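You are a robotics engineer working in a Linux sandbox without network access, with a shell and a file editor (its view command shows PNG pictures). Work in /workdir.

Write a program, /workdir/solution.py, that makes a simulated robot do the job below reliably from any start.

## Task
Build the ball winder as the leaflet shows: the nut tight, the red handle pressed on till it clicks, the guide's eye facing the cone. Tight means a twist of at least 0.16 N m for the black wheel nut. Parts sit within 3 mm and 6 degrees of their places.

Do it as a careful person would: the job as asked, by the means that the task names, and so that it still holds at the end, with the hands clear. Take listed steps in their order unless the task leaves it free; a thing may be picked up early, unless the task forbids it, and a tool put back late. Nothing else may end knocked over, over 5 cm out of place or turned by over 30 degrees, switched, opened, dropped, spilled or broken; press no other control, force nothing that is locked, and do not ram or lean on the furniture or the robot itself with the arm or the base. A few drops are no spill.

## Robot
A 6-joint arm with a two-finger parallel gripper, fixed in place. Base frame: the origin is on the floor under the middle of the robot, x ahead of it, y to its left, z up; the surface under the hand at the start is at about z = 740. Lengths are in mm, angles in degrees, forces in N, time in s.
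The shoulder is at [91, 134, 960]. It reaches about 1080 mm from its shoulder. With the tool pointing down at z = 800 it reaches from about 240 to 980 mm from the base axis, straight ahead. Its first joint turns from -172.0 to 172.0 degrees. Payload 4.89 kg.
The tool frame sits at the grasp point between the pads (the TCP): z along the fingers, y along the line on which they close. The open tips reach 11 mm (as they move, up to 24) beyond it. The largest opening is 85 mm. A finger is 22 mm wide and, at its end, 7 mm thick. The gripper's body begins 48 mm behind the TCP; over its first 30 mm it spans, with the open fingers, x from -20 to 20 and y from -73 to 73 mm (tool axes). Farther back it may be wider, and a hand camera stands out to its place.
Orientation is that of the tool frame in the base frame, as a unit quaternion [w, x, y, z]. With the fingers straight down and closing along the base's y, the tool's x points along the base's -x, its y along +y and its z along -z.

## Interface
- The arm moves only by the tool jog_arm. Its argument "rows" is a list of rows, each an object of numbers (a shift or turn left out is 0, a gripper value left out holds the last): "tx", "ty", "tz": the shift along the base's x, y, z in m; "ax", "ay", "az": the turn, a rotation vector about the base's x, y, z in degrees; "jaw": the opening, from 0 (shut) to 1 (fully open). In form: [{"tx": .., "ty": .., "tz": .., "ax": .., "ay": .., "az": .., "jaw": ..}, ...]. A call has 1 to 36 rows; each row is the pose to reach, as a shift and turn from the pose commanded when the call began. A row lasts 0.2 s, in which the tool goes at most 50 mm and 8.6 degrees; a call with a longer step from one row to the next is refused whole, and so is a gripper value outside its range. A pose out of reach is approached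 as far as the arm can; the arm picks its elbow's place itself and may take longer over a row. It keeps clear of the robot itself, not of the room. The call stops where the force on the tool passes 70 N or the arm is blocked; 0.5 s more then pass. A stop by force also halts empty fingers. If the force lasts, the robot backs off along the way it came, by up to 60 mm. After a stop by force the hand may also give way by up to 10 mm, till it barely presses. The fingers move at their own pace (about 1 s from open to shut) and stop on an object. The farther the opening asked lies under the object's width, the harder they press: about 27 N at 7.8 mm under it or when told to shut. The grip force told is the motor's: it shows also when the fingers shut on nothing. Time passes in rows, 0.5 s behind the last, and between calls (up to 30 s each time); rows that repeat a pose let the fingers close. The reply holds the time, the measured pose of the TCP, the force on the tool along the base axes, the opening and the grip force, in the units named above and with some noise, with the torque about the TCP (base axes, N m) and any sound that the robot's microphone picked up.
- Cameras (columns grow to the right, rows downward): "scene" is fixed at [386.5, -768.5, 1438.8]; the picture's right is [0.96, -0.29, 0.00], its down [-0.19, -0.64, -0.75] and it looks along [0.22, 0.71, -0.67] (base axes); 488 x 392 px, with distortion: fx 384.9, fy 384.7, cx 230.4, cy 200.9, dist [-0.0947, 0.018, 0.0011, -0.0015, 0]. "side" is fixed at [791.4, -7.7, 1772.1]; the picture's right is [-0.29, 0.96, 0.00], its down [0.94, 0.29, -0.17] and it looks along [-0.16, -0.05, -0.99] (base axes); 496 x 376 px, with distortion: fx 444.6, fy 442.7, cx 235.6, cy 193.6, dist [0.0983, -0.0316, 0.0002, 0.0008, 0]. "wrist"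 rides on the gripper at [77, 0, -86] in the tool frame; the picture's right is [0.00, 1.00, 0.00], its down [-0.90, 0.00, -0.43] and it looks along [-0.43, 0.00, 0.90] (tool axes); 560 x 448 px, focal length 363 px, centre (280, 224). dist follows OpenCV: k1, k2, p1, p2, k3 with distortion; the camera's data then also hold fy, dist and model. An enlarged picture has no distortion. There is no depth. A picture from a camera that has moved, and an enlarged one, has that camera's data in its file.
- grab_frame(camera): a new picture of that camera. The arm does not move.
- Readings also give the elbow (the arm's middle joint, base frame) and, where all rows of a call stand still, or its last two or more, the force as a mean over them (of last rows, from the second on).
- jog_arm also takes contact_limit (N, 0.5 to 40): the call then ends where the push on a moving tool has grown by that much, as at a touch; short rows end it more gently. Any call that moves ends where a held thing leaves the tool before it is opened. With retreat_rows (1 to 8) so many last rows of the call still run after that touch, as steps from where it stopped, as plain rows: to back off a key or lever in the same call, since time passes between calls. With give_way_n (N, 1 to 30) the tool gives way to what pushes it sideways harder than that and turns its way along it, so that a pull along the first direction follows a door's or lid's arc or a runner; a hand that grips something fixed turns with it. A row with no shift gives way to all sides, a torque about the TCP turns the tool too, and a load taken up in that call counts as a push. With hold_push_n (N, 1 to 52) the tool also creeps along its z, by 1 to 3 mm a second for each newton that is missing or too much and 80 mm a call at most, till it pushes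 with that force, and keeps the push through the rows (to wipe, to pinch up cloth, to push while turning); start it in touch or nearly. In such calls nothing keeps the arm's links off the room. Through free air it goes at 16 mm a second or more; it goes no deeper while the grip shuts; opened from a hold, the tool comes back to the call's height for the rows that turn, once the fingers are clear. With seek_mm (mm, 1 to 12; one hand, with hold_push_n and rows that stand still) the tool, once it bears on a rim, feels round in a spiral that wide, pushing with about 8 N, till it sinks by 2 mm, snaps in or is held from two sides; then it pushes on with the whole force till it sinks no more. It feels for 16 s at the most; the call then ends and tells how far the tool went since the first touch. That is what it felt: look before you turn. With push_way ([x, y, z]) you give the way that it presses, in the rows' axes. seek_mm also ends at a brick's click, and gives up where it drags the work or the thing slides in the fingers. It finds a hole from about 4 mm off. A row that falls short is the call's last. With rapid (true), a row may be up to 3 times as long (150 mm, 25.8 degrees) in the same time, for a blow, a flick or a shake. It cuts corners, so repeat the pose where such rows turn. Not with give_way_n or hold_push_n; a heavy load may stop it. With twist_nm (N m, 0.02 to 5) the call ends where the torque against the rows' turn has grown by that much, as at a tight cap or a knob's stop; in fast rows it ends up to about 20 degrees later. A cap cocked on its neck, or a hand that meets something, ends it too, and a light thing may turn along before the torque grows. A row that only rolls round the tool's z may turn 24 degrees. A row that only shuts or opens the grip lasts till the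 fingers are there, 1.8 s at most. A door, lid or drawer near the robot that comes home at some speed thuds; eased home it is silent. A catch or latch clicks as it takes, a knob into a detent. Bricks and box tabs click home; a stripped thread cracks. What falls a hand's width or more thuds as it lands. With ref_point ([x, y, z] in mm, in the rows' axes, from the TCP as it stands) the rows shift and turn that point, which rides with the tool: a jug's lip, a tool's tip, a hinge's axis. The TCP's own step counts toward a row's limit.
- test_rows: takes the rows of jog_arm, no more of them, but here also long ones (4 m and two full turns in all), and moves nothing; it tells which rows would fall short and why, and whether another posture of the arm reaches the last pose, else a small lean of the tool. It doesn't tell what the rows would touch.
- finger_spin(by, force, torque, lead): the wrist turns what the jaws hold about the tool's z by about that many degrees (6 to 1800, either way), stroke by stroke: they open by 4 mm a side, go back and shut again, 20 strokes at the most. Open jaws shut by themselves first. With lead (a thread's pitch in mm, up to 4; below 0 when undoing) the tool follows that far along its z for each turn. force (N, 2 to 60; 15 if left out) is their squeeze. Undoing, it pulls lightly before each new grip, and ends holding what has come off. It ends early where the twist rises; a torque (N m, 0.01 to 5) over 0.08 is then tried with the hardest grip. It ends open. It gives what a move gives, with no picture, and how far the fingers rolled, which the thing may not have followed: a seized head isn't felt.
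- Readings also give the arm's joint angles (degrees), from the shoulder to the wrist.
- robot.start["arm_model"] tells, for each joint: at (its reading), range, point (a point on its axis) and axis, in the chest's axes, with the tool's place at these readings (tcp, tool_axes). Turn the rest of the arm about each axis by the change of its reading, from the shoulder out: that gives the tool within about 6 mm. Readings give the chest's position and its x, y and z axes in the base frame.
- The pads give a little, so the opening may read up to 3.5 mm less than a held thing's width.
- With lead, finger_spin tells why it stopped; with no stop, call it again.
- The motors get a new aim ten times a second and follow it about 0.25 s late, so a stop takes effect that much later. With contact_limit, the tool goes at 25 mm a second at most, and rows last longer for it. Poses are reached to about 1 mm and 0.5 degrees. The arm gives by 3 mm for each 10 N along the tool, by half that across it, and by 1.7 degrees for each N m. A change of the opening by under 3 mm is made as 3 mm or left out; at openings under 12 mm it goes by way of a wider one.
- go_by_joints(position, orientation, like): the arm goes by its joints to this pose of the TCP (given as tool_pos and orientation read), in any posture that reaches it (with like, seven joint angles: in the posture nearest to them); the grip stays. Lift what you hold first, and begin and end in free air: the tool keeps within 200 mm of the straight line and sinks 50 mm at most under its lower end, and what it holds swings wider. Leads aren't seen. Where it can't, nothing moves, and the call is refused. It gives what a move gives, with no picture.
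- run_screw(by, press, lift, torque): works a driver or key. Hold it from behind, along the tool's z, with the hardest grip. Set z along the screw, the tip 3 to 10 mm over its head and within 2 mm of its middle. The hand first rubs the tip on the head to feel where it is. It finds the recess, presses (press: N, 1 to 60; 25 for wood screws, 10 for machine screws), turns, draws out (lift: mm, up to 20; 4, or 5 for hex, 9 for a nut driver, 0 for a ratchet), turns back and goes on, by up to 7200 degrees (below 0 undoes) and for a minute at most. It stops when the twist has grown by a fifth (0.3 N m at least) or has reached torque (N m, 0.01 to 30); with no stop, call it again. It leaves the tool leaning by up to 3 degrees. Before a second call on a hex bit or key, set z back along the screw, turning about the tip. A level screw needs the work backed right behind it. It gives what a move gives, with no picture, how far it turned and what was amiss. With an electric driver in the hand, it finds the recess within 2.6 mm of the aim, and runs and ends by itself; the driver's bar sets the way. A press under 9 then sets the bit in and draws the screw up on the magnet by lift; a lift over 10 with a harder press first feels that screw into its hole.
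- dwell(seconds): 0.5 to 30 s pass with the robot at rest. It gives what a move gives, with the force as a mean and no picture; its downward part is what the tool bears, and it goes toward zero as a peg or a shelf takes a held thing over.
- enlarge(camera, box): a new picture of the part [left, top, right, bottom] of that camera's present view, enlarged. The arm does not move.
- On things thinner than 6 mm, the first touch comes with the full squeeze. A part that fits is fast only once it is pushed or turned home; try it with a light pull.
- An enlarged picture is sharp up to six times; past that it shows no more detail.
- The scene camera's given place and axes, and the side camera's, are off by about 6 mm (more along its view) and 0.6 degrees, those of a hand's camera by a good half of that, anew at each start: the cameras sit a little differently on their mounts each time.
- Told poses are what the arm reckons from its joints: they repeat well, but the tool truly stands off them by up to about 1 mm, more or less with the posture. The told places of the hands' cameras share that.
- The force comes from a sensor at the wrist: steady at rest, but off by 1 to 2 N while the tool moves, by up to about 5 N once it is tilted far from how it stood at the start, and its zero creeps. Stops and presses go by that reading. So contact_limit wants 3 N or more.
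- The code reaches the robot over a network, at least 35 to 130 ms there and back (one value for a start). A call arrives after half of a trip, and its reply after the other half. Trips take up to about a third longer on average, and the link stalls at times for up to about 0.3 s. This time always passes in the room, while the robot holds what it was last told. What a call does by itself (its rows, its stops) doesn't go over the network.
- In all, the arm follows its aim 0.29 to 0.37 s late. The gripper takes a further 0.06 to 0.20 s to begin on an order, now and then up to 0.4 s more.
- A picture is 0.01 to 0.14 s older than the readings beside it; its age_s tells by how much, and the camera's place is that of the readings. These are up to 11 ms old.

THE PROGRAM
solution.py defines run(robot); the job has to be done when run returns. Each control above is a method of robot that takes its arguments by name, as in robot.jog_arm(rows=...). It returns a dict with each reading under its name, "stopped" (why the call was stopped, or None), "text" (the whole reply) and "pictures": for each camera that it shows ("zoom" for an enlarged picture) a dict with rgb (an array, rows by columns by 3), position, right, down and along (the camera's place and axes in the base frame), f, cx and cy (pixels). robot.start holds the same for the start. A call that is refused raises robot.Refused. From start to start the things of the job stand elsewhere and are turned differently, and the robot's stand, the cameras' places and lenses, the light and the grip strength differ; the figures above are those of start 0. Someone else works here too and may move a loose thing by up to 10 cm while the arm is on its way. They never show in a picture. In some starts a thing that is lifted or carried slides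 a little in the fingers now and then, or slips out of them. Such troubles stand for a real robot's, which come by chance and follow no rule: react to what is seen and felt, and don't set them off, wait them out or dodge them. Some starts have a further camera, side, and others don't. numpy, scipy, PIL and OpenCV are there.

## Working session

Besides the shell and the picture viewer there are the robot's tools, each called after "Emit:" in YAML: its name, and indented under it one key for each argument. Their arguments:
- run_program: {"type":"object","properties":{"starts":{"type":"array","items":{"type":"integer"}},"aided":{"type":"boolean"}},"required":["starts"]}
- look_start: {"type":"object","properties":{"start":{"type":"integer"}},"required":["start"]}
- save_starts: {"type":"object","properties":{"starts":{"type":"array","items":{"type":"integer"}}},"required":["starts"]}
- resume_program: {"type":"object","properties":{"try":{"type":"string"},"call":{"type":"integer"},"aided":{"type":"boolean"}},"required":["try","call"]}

Start 0 reads:
t: 0.0
tool_pos: [616.4, 8.5, 1047.4]
orientation: [0.001, 0.0, 1.0, 0.0]
ft_force: [0.0, 0.0, 0.0]
moment: [0.0, 0.0, 0.0]
width: 85.2
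gripper_force: 0.1
joint angles: [-13.1, 7.9, 0.0, 95.6, 103.6, 90.0, -13.1]
elbow: [118.0, -5.9, 1381.0]
chest position: [-0.1, 0.2, 960.0]
chest axes: [[1.0, 0.0, 0.0], [0.0, 1.0, 0.0], [0.0, 0.0, 1.0]]
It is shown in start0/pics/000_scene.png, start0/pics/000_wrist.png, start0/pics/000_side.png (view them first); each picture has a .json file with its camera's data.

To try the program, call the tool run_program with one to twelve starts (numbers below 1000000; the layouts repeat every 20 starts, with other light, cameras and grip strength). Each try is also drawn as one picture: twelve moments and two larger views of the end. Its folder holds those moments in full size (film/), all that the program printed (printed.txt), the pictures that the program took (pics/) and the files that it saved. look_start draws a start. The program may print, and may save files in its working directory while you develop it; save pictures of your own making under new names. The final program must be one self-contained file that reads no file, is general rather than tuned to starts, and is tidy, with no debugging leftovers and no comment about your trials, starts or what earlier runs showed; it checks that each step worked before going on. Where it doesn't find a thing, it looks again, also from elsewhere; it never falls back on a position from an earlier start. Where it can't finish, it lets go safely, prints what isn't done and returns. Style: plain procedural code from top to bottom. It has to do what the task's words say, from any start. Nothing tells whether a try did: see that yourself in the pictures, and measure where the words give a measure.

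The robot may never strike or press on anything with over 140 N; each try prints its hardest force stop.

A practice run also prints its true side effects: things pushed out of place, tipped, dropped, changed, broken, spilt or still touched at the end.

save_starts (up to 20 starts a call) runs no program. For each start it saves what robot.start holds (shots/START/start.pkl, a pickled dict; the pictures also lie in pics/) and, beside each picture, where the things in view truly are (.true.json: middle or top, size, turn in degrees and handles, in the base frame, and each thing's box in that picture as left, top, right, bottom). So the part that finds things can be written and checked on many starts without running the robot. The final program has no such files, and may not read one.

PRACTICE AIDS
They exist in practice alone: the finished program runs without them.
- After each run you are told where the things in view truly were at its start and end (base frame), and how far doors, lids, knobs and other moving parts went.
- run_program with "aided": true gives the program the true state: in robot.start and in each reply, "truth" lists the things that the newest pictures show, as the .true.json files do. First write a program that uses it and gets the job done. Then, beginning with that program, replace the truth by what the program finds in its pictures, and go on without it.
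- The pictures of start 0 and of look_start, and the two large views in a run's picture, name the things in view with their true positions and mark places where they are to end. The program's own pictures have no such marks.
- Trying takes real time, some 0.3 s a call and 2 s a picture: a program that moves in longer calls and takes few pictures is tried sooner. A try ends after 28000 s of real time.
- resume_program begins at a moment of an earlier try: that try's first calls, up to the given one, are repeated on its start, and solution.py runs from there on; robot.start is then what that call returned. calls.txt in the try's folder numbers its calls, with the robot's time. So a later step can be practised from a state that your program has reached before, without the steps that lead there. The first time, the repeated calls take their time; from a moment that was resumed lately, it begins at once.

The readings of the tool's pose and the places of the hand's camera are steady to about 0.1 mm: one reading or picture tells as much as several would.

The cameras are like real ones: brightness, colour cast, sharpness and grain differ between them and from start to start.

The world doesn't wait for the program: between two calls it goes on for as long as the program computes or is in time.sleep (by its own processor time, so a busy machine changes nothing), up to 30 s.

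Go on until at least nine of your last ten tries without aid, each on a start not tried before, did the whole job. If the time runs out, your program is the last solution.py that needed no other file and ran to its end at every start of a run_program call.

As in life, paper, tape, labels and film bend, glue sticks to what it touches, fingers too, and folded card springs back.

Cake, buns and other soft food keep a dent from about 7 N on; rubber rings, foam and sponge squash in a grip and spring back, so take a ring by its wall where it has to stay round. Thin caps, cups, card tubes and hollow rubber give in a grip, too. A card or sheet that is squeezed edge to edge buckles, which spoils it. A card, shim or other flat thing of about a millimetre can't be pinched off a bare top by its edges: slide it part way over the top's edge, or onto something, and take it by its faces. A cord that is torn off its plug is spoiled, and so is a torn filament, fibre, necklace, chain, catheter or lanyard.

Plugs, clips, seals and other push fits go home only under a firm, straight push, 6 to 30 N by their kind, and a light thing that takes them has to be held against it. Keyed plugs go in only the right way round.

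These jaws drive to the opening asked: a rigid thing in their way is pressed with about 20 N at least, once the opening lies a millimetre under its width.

```bash
cd /workdir && ls -laR . | head -50 && cat start0/pics/*.json; nproc; free -g; python3 -V; pip list 2>/dev/null
```

```text
.:
total 16
drwxr-xr-x  4 agent agent 4096 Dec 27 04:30 .
drwxr-xr-x 22 root  root  4096 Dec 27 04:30 ..
drwxr-xr-x  2 agent agent 4096 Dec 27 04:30 pics
drwxr-xr-x  3 agent agent 4096 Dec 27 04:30 start0

./pics:
total 8
drwxr-xr-x 2 agent agent 4096 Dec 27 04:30 .
drwxr-xr-x 4 agent agent 4096 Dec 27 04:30 ..

./start0:
total 12
drwxr-xr-x 3 agent agent 4096 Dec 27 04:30 .
drwxr-xr-x 4 agent agent 4096 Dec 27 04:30 ..
drwxr-xr-x 2 agent agent 4096 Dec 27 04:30 pics

./start0/pics:
total 856
drwxr-xr-x 2 agent agent   4096 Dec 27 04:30 .
drwxr-xr-x 3 agent agent   4096 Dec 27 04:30 ..
-rw-r--r-- 1 agent agent    275 Jan  1  1970 000_scene.json
-rw-r--r-- 1 agent agent 304274 Jan  1  1970 000_scene.png
-rw-r--r-- 1 agent agent    272 Jan  1  1970 000_side.json
-rw-r--r-- 1 agent agent 278602 Jan  1  1970 000_side.png
-rw-r--r-- 1 agent agent    189 Jan  1  1970 000_wrist.json
-rw-r--r-- 1 agent agent 264268 Jan  1  1970 000_wrist.png
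{"position": [386.5, -768.5, 1438.8], "right": [0.9573, -0.2891, 0.0], "down": [-0.1924, -0.6371, -0.7464], "along": [0.2157, 0.7145, -0.6655], "f": 384.9, "cx": 230.4, "cy": 200.9, "fy": 384.7, "dist": [-0.0947, 0.018, 0.0011, -0.0015, 0], "model": "radial", "age_s": 0.116}{"position": [791.4, -7.7, 1772.1], "right": [-0.292, 0.9564, 0.0], "down": [0.9427, 0.2878, -0.1688], "along": [-0.1615, -0.0493, -0.9856], "f": 444.6, "cx": 235.6, "cy": 193.6, "fy": 442.7, "dist": [0.0983, -0.0316, 0.0002, 0.0008, 0], "model": "radial", "age_s": 0.103}{"position": [540.6, 9.1, 1134.5], "right": [-0.0001, 1.0, 0.0004], "down": [0.9018, -0.0, 0.4321], "along": [0.4321, 0.0003, -0.9018], "f": 363.3, "cx": 280.0, "cy": 224.0, "age_s": 0.116}2
               total        used        free      shared  buff/cache   available
Mem:               3           0           3           0           0           3
Swap:              0           0           0
Python 3.13.15
```

View /workdir/start0/pics/000_scene.png

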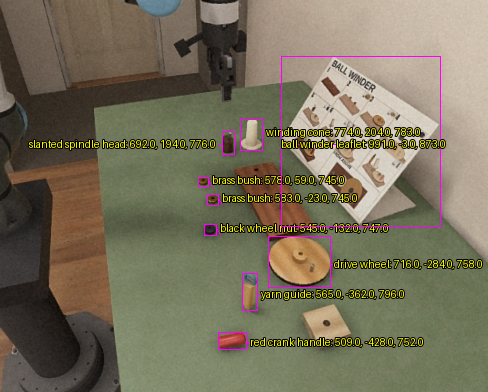

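View /workdir/start0/pics/000_wrist.png

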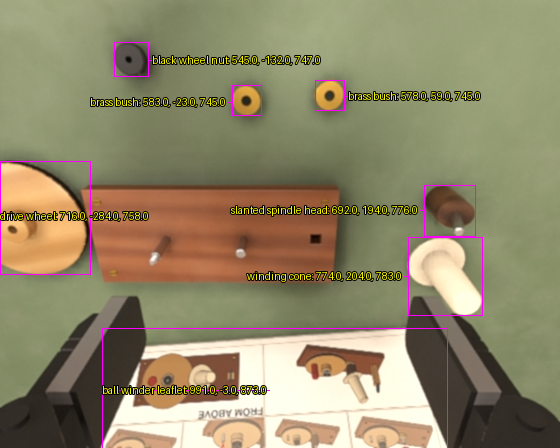

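View /workdir/start0/pics/000_side.png

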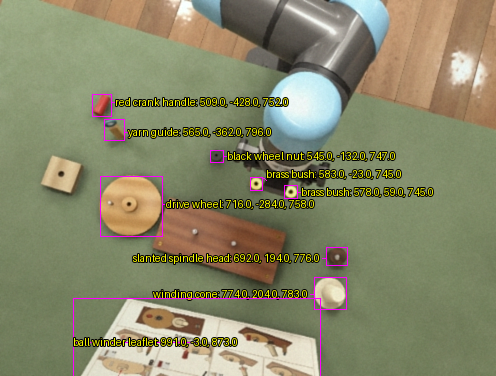

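Emit:
save_starts:
  starts: [0,1,2,3,4,5,6,7,8,9,10,11,12,13,14,15,16,17,18,19]

```text
shots/0: start.pkl, pics/000_scene.true.json, pics/000_wrist.true.json, pics/000_side.true.json
shots/1: start.pkl, pics/000_scene.true.json, pics/000_wrist.true.json, pics/000_side.true.json
shots/2: start.pkl, pics/000_scene.true.json, pics/000_wrist.true.json, pics/000_side.true.json
shots/3: start.pkl, pics/000_scene.true.json, pics/000_wrist.true.json, pics/000_side.true.json
shots/4: start.pkl, pics/000_scene.true.json, pics/000_wrist.true.json, pics/000_side.true.json
shots/5: start.pkl, pics/000_scene.true.json, pics/000_wrist.true.json, pics/000_side.true.json
shots/6: start.pkl, pics/000_scene.true.json, pics/000_wrist.true.json, pics/000_side.true.json
shots/7: start.pkl, pics/000_scene.true.json, pics/000_wrist.true.json, pics/000_side.true.json
shots/8: start.pkl, pics/000_scene.true.json, pics/000_wrist.true.json, pics/000_side.true.json
shots/9: start.pkl, pics/000_scene.true.json, pics/000_wrist.true.json, pics/000_side.true.json
shots/10: start.pkl, pics/000_scene.true.json, pics/000_wrist.true.json, pics/000_side.true.json
shots/11: start.pkl, pics/000_scene.true.json, pics/000_wrist.true.json, pics/000_side.true.json
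shots/12: start.pkl, pics/000_scene.true.json, pics/000_wrist.true.json, pics/000_side.true.json
shots/13: start.pkl, pics/000_scene.true.json, pics/000_wrist.true.json, pics/000_side.true.json
shots/14: start.pkl, pics/000_scene.true.json, pics/000_wrist.true.json, pics/000_side.true.json
shots/15: start.pkl, pics/000_scene.true.json, pics/000_wrist.true.json, pics/000_side.true.json
shots/16: start.pkl, pics/000_scene.true.json, pics/000_wrist.true.json, pics/000_side.true.json
shots/17: start.pkl, pics/000_scene.true.json, pics/000_wrist.true.json, pics/000_side.true.json
shots/18: start.pkl, pics/000_scene.true.json, pics/000_wrist.true.json, pics/000_side.true.json
shots/19: start.pkl, pics/000_scene.true.json, pics/000_wrist.true.json, pics/000_side.true.json
```

```bash
cd /workdir && ls -R shots | head -40; cat shots/0/pics/*true.json; python3 -c "
import cv2, numpy, scipy, PIL; print(cv2.__version__, numpy.__version__, scipy.__version__, PIL.__version__)"
```

```text
shots:
0
1
10
11
12
13
14
15
16
17
18
19
2
3
4
5
6
7
8
9

shots/0:
pics
start.pkl

shots/0/pics:
000_scene.json
000_scene.png
000_scene.true.json
000_side.json
000_side.png
000_side.true.json
000_wrist.json
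000_wrist.png
000_wrist.true.json

shots/1:
pics
start.pkl
{"time_s": 0.0, "things": [{"name": "brass bush", "centre": [578.0, 59.0, 745.0], "size": [28.0, 28.0, 10.0], "yaw": 63.0, "tilt": 0, "foot_top_z": [740.0, 750.0], "box": [198, 177, 208, 186]}, {"name": "brass bush", "centre": [583.0, -23.0, 745.0], "size": [28.0, 28.0, 10.0], "yaw": -66.0, "tilt": 0, "foot_top_z": [740.0, 750.0], "box": [207, 194, 218, 205]}, {"name": "drive wheel", "centre": [716.0, -284.0, 758.0], "size": [140.0, 140.0, 36.0], "yaw": -77.0, "tilt": 0, "foot_top_z": [740.0, 776.0], "box": [268, 236, 330, 287]}, {"name": "slanted spindle head", "centre": [692.0, 194.0, 776.0], "size": [36.0, 36.0, 71.0], "yaw": 133.0, "tilt": 0, "foot_top_z": [740.0, 811.0], "box": [222, 131, 234, 154]}, {"name": "winding cone", "centre": [774.0, 204.0, 783.0], "size": [68.0, 68.0, 86.0], "yaw": -100.0, "tilt": 0, "foot_top_z": [740.0, 826.0], "box": [240, 119, 262, 150]}, {"name": "yarn guide", "centre": [565.0, -362.0, 796.0], "size": [18.0, 31.0, 112.0], "yaw": 37.0, "tilt": 0, "foot_top_z": [740.0, 852.0], "box": [242, 273, 257, 310]}, {"name": "black wheel nut", "centre": [545.0, -132.0, 747.0], "size": [28.0, 28.0, 14.0], "yaw": -123.0, "tilt": 0, "foot_top_z": [740.0, 754.0], "box": [204, 224, 216, 235]}, {"name": "red crank handle", "centre": [509.0, -428.0, 752.0], "size": [25.0, 25.0, 51.0], "yaw": -106.0, "tilt": 88, "foot_top_z": [736.0, 767.0], "box": [218, 332, 246, 349]}, {"name": "ball winder leaflet", "centre": [991.0, -3.0, 873.0], "size": [420.0, 193.0, 265.0], "yaw": -85.0, "tilt": 0, "foot_top_z": [740.0, 1005.0], "box": [281, 56, 440, 226]}]}{"time_s": 0.0, "things": [{"name": "brass bush", "centre": [578.0, 59.0, 745.0], "size": [28.0, 28.0, 10.0], "yaw": 63.0, "tilt": 0, "foot_top_z": [740.0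, 750.0], "box": [284, 185, 297, 198]}, {"name": "brass bush", "centre": [583.0, -23.0, 745.0], "size": [28.0, 28.0, 10.0], "yaw": -66.0, "tilt": 0, "foot_top_z": [740.0, 750.0], "box": [250, 177, 262, 190]}, {"name": "drive wheel", "centre": [716.0, -284.0, 758.0], "size": [140.0, 140.0, 36.0], "yaw": -77.0, "tilt": 0, "foot_top_z": [740.0, 776.0], "box": [100, 176, 162, 236]}, {"name": "slanted spindle head", "centre": [692.0, 194.0, 776.0], "size": [36.0, 36.0, 71.0], "yaw": 133.0, "tilt": 0, "foot_top_z": [740.0, 811.0], "box": [326, 247, 347, 265]}, {"name": "winding cone", "centre": [774.0, 204.0, 783.0], "size": [68.0, 68.0, 86.0], "yaw": -100.0, "tilt": 0, "foot_top_z": [740.0, 826.0], "box": [314, 277, 346, 309]}, {"name": "yarn guide", "centre": [565.0, -362.0, 796.0], "size": [18.0, 31.0, 112.0], "yaw": 37.0, "tilt": 0, "foot_top_z": [740.0, 852.0], "box": [104, 119, 124, 140]}, {"name": "black wheel nut", "centre": [545.0, -132.0, 747.0], "size": [28.0, 28.0, 14.0], "yaw": -123.0, "tilt": 0, "foot_top_z": [740.0, 754.0], "box": [210, 150, 223, 162]}, {"name": "red crank handle", "centre": [509.0, -428.0, 752.0], "size": [25.0, 25.0, 51.0], "yaw": -106.0, "tilt": 88, "foot_top_z": [736.0, 767.0], "box": [92, 94, 111, 116]}, {"name": "ball winder leaflet", "centre": [991.0, -3.0, 873.0], "size": [420.0, 193.0, 265.0], "yaw": -85.0, "tilt": 0, "foot_top_z": [740.0, 1005.0], "box": [73, 298, 320, 390]}]}{"time_s": 0.0, "things": [{"name": "brass bush", "centre": [578.0, 59.0, 745.0], "size": [28.0, 28.0, 10.0], "yaw": 63.0, "tilt": 0, "foot_top_z": [740.0, 750.0], "box": [315, 80, 344, 110]}, {"name": "brass bush", "centre": [583.0, -23.0, 745.0], "size": [28.0, 28.0, 10.0], "yaw": -66.0, "tilt": 0, "foot_top_z": [740.0, 750.0], "box": [232, 85, 261, 115]}, {"name":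 "drive wheel", "centre": [716.0, -284.0, 758.0], "size": [140.0, 140.0, 36.0], "yaw": -77.0, "tilt": 0, "foot_top_z": [740.0, 776.0], "box": [0, 161, 90, 274]}, {"name": "slanted spindle head", "centre": [692.0, 194.0, 776.0], "size": [36.0, 36.0, 71.0], "yaw": 133.0, "tilt": 0, "foot_top_z": [740.0, 811.0], "box": [424, 185, 475, 236]}, {"name": "winding cone", "centre": [774.0, 204.0, 783.0], "size": [68.0, 68.0, 86.0], "yaw": -100.0, "tilt": 0, "foot_top_z": [740.0, 826.0], "box": [408, 237, 482, 315]}, {"name": "yarn guide", "centre": [565.0, -362.0, 796.0], "size": [18.0, 31.0, 112.0], "yaw": 37.0, "tilt": 0, "foot_top_z": [740.0, 852.0]}, {"name": "black wheel nut", "centre": [545.0, -132.0, 747.0], "size": [28.0, 28.0, 14.0], "yaw": -123.0, "tilt": 0, "foot_top_z": [740.0, 754.0], "box": [114, 42, 148, 76]}, {"name": "red crank handle", "centre": [509.0, -428.0, 752.0], "size": [25.0, 25.0, 51.0], "yaw": -106.0, "tilt": 88, "foot_top_z": [736.0, 767.0]}, {"name": "ball winder leaflet", "centre": [991.0, -3.0, 873.0], "size": [420.0, 193.0, 265.0], "yaw": -85.0, "tilt": 0, "foot_top_z": [740.0, 1005.0], "box": [102, 328, 447, 448]}]}4.12.0 2.3.5 1.16.1 12.3.0
```

```bash
cd /workdir && cat > dev_sheet.py <<'E'
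import pickle, numpy as np, cv2, json
from PIL import Image
for cam,n in (('scene',4),('wrist',4),('side',4)):
    ims=[]
    for s in range(20):
        d=pickle.load(open(f'shots/{s}/start.pkl','rb'))
        if cam in d['pictures']:
            im=d['pictures'][cam]['rgb'].copy()
        else: im=np.zeros((376,496,3),np.uint8)
        im=cv2.resize(im,(488,392)); cv2.putText(im,str(s),(5,25),0,0.9,(255,255,0),2)
        ims.append(im)
    for k,(a,b) in enumerate(((0,12),(12,20))):
        sub=ims[a:b]
        Image.fromarray(np.vstack([np.hstack(sub[i:i+4]) for i in range(0,len(sub),4)])).save(f'pics/sheet_{cam}_{k}.png')
d=pickle.load(open('shots/0/start.pkl','rb'))
for k,v in d.items():
    if k!='pictures': print(k,v)
for c,p in d['pictures'].items(): print(c,{k:(v if k!='rgb' else v.shape) for k,v in p.items()})
for s in range(20):
    d=pickle.load(open(f'shots/{s}/start.pkl','rb'))
    print(s,d['tool_pos'],d['orientation'],d['chest position'] if 'chest position' in d else '',[(c,p['rgb'].shape,p['position'],p['f']) for c,p in d['pictures'].items()])
E
python3 dev_sheet.py
```

```text
stopped None
text t: 0.0
tool_pos: [616.4, 8.5, 1047.4]
orientation: [0.001, 0.0, 1.0, 0.0]
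ft_force: [0.0, 0.0, 0.0]
moment: [0.0, 0.0, 0.0]
width: 85.2
gripper_force: 0.1
joint angles: [-13.1, 7.9, 0.0, 95.6, 103.6, 90.0, -13.1]
elbow: [118.0, -5.9, 1381.0]
chest position: [-0.1, 0.2, 960.0]
chest axes: [[1.0, 0.0, 0.0], [0.0, 1.0, 0.0], [0.0, 0.0, 1.0]]
t 0.0
tool_pos [616.4, 8.5, 1047.4]
orientation [0.001, 0.0, 1.0, 0.0]
ft_force [0.0, 0.0, 0.0]
moment [0.0, 0.0, 0.0]
width 85.2
gripper_force 0.1
joint angles [-13.1, 7.9, 0.0, 95.6, 103.6, 90.0, -13.1]
elbow [118.0, -5.9, 1381.0]
chest position [-0.1, 0.2, 960.0]
chest axes [[1.0, 0.0, 0.0], [0.0, 1.0, 0.0], [0.0, 0.0, 1.0]]
arm_model {'at': [-13.07, 7.89, 0.0, 95.63, 103.64, 89.97, -13.09], 'range': [[-170.0, 170.0], [-95.0, 112.0], [0.0, 0.0], [2.0, 164.0], [-66.0, 273.0], [-170.0, 170.0], [-175.0, 175.0]], 'point': [[60.0, 0.0, 0.0], [91.2, 134.4, 0.0], [91.2, 134.4, 0.0], [118.4, -6.4, 421.0], [489.7, -92.6, 329.3], [518.4, 31.1, 329.3], [616.0, 8.5, 229.5]], 'axis': [[0.0, 0.0, 1.0], [0.2262, 0.9741, 0.0], [0.0, 0.0, 0.0], [0.2262, 0.9741, 0.0], [-0.2262, -0.9741, 0.0], [-0.9741, 0.2262, -0.0021], [0.0021, 0.0, -1.0]], 'slides': [False, False, False, False, False, False, False], 'tcp': [616.3, 8.5, 87.5], 'tool_axes': [[-1.0, -0.0003, -0.0021], [-0.0003, 1.0, 0.0], [0.0021, 0.0, -1.0]]}
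scene {'position': array([ 386.5, -768.5, 1438.8]), 'right': array([ 0.9573, -0.2891,  0.    ]), 'down': array([-0.1924, -0.6371, -0.7464]), 'along': array([ 0.2157,  0.7145, -0.6655]), 'f': 384.9, 'cx': 230.4, 'cy': 200.9, 'fy': 384.7, 'dist': array([-0.0947,  0.018 ,  0.0011, -0.0015,  0.    ]), 'model': 'radial', 'age_s': 0.116, 'rgb': (392, 488, 3)}
wrist {'position': array([ 540.6,    9.1, 1134.5]), 'right': array([-1.e-04,  1.e+00,  4.e-04]), 'down': array([ 0.9018, -0.    ,  0.4321]), 'along': array([ 4.321e-01,  3.000e-04, -9.018e-01]), 'f': 363.3, 'cx': 280.0, 'cy': 224.0, 'age_s': 0.116, 'rgb': (448, 560, 3)}
side {'position': array([ 791.4,   -7.7, 1772.1]), 'right': array([-0.292 ,  0.9564,  0.    ]), 'down': array([ 0.9427,  0.2878, -0.1688]), 'along': array([-0.1615, -0.0493, -0.9856]), 'f': 444.6, 'cx': 235.6, 'cy': 193.6, 'fy': 442.7, 'dist': array([ 0.0983, -0.0316,  0.0002,  0.0008,  0.    ]), 'model': 'radial', 'age_s': 0.103, 'rgb': (376, 496, 3)}
0 [616.4, 8.5, 1047.4] [0.001, 0.0, 1.0, 0.0] [-0.1, 0.2, 960.0] [('scene', (392, 488, 3), array([ 386.5, -768.5, 1438.8]), 384.9), ('wrist', (448, 560, 3), array([ 540.6,    9.1, 1134.5]), 363.3), ('side', (376, 496, 3), array([ 791.4,   -7.7, 1772.1]), 444.6)]
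1 [538.8, 340.3, 1006.4] [0.0, 0.0, 1.0, 0.0] [-0.2, 0.0, 959.9] [('scene', (392, 488, 3), array([  95.4, -816.5, 1719.7]), 505.2), ('wrist', (448, 560, 3), array([ 460.9,  341.1, 1093.4]), 363.3), ('side', (376, 496, 3), array([ 473.9,  191.8, 1828.5]), 414.7)]
2 [526.2, 193.2, 1034.2] [0.001, -0.001, 1.0, 0.001] [-0.1, 0.0, 959.9] [('scene', (392, 488, 3), array([ 560.7, -576. , 1540.7]), 396.3), ('wrist', (448, 560, 3), array([ 448. ,  192.7, 1121.4]), 363.3), ('side', (376, 496, 3), array([ 456.4,  288.6, 2065.1]), 511.4)]
3 [553.8, -190.5, 1057.8] [0.0, 0.0, 1.0, 0.0] [0.1, 0.1, 960.1] [('scene', (392, 488, 3), array([ 362.6,  719.7, 1563. ]), 383.4), ('wrist', (448, 560, 3), array([ 475.9, -190.7, 1144.7]), 363.3), ('side', (376, 496, 3), array([ 668. ,  199.3, 1848. ]), 346.9)]
4 [490.7, -329.0, 1090.0] [0.0, 0.0, 1.0, 0.0] [0.2, -0.2, 960.0] [('scene', (392, 488, 3), array([ 149.8,  469.7, 1672.9]), 414.8), ('wrist', (448, 560, 3), array([ 413.6, -330.1, 1176.7]), 363.3), ('side', (376, 496, 3), array([ 583.1,  113.9, 2290.7]), 505.6)]
5 [624.1, 124.3, 1030.7] [-0.001, 0.001, 1.0, 0.0] [0.1, -0.1, 960.1] [('scene', (392, 488, 3), array([ 109.2, 1015.5, 1568.6]), 505.2), ('wrist', (448, 560, 3), array([ 547.9,  124.1, 1117.4]), 363.3), ('side', (376, 496, 3), array([ 649.1, -161.2, 1902.3]), 397.8)]
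6 [609.4, -190.7, 1083.0] [0.0, 0.0, 1.0, 0.0] [-0.0, 0.2, 960.1] [('scene', (392, 488, 3), array([ 334.9,  670.2, 1502.7]), 394.9), ('wrist', (448, 560, 3), array([ 533.9, -191.5, 1169.1]), 363.3), ('side', (376, 496, 3), array([ 398.7,  185.4, 1861. ]), 351.7)]
7 [500.5, -395.5, 1104.0] [0.0, 0.0, 1.0, 0.0] [0.1, 0.1, 959.9] [('scene', (392, 488, 3), array([ 357.3,  565.5, 1494.7]), 418.8), ('wrist', (448, 560, 3), array([ 424.3, -394.9, 1191.2]), 363.3), ('side', (376, 496, 3), array([ 784.5, -120.5, 1820.5]), 340.2)]
8 [470.4, -198.5, 1087.9] [0.001, 0.0, 1.0, -0.002] [0.0, -0.1, 960.1] [('scene', (392, 488, 3), array([ 444.1,  660.3, 1434.9]), 377.4), ('wrist', (448, 560, 3), array([ 393.5, -199.1, 1174.7]), 363.3), ('side', (376, 496, 3), array([ 402.1,   39.4, 1829.4]), 320.8)]
9 [553.1, -91.6, 1073.6] [0.0, 0.0, 1.0, 0.0] [0.0, 0.1, 960.0] [('scene', (392, 488, 3), array([ 288.6,  688.6, 1840.5]), 505.2), ('wrist', (448, 560, 3), array([ 476.4,  -90.4, 1160.4]), 363.3), ('side', (376, 496, 3), array([ 547.6,   45.1, 1752.1]), 429.3)]
10 [346.6, -382.7, 1034.4] [0.0, 0.0, 1.0, -0.001] [-0.0, -0.0, 960.0] [('scene', (392, 488, 3), array([ 197.9,  446.4, 1699.4]), 436.2), ('wrist', (448, 560, 3), array([ 270.1, -383.8, 1121.4]), 363.3), ('side', (376, 496, 3), array([ 119.6,  -82.7, 2174.2]), 511.4)]
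11 [417.7, -255.1, 1072.4] [0.0, 0.0, 1.0, 0.0] [0.0, -0.1, 959.9] [('scene', (392, 488, 3), array([ 236.2, -650.4, 1376.9]), 435.4), ('wrist', (448, 560, 3), array([ 341.6, -255.7, 1159.5]), 363.3), ('side', (376, 496, 3), array([ 457.8,  144. , 1731.3]), 477.0)]
12 [621.9, 177.5, 1025.0] [0.0, 0.0, 1.0, 0.0] [-0.0, 0.0, 959.9] [('scene', (392, 488, 3), array([ 502.4,  762. , 1568.6]), 417.1), ('wrist', (448, 560, 3), array([ 546. ,  176.7, 1112. ]), 363.3), ('side', (376, 496, 3), array([ 324.7,  190.6, 2197.6]), 511.4)]
13 [409.9, -194.1, 1009.7] [-0.002, 0.0, 1.0, 0.0] [-0.1, 0.0, 959.8] [('scene', (392, 488, 3), array([  42.4,  805.3, 1570.1]), 505.2), ('wrist', (448, 560, 3), array([ 334.4, -193.7, 1097. ]), 363.3), ('side', (376, 496, 3), array([ 430.7, -239.7, 1827.6]), 511.4)]
14 [438.2, 438.6, 1071.3] [0.0, 0.0, 1.0, 0.0] [0.0, 0.1, 959.9] [('scene', (392, 488, 3), array([-397.9,  850.8, 1382.9]), 401.0), ('wrist', (448, 560, 3), array([ 360.5,  438.3, 1158. ]), 363.3), ('side', (376, 496, 3), array([ 229.6,  639.7, 1808. ]), 358.0)]
15 [468.4, -395.4, 1027.7] [0.0, -0.001, 1.0, 0.0] [0.1, 0.2, 960.1] [('scene', (392, 488, 3), array([ 148.6,  539.7, 1472.2]), 448.1), ('wrist', (448, 560, 3), array([ 391.6, -394.8, 1114.4]), 363.3), ('side', (376, 496, 3), array([ 399.6, -280.3, 1780.7]), 511.4)]
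16 [388.0, -474.2, 1077.8] [0.0, -0.001, 1.0, 0.002] [0.1, -0.0, 960.1] [('scene', (392, 488, 3), array([ 411.2,  578.8, 1560.9]), 457.4), ('wrist', (448, 560, 3), array([ 310.2, -474.5, 1164.8]), 363.3), ('side', (376, 496, 3), array([ 496.9,  -50.7, 1862.7]), 366.4)]
17 [555.3, 223.2, 1084.4] [0.0, 0.0, 1.0, 0.0] [0.1, -0.1, 960.1] [('scene', (392, 488, 3), array([ 286.4, -598.6, 1612.5]), 402.7), ('wrist', (448, 560, 3), array([ 477.1,  223.3, 1171. ]), 363.3), ('side', (376, 496, 3), array([ 395.6,  -16.4, 1853.2]), 483.4)]
18 [448.4, -261.7, 1051.1] [-0.001, 0.0, 1.0, 0.0] [-0.1, 0.0, 959.8] [('scene', (392, 488, 3), array([ 213.4,  462.9, 1479.4]), 455.4), ('wrist', (448, 560, 3), array([ 370.6, -260.9, 1138. ]), 363.3), ('side', (376, 496, 3), array([ 456.7,  -36. , 1804.1]), 345.7)]
19 [411.2, -343.5, 1025.0] [0.0, -0.001, 1.0, 0.0] [0.0, 0.1, 960.0] [('scene', (392, 488, 3), array([ 467.4, -697.6, 1641. ]), 381.4), ('wrist', (448, 560, 3), array([ 334. , -342.8, 1111.8]), 363.3), ('side', (376, 496, 3), array([ 522.2, -133.2, 1883.7]), 429.5)]
```

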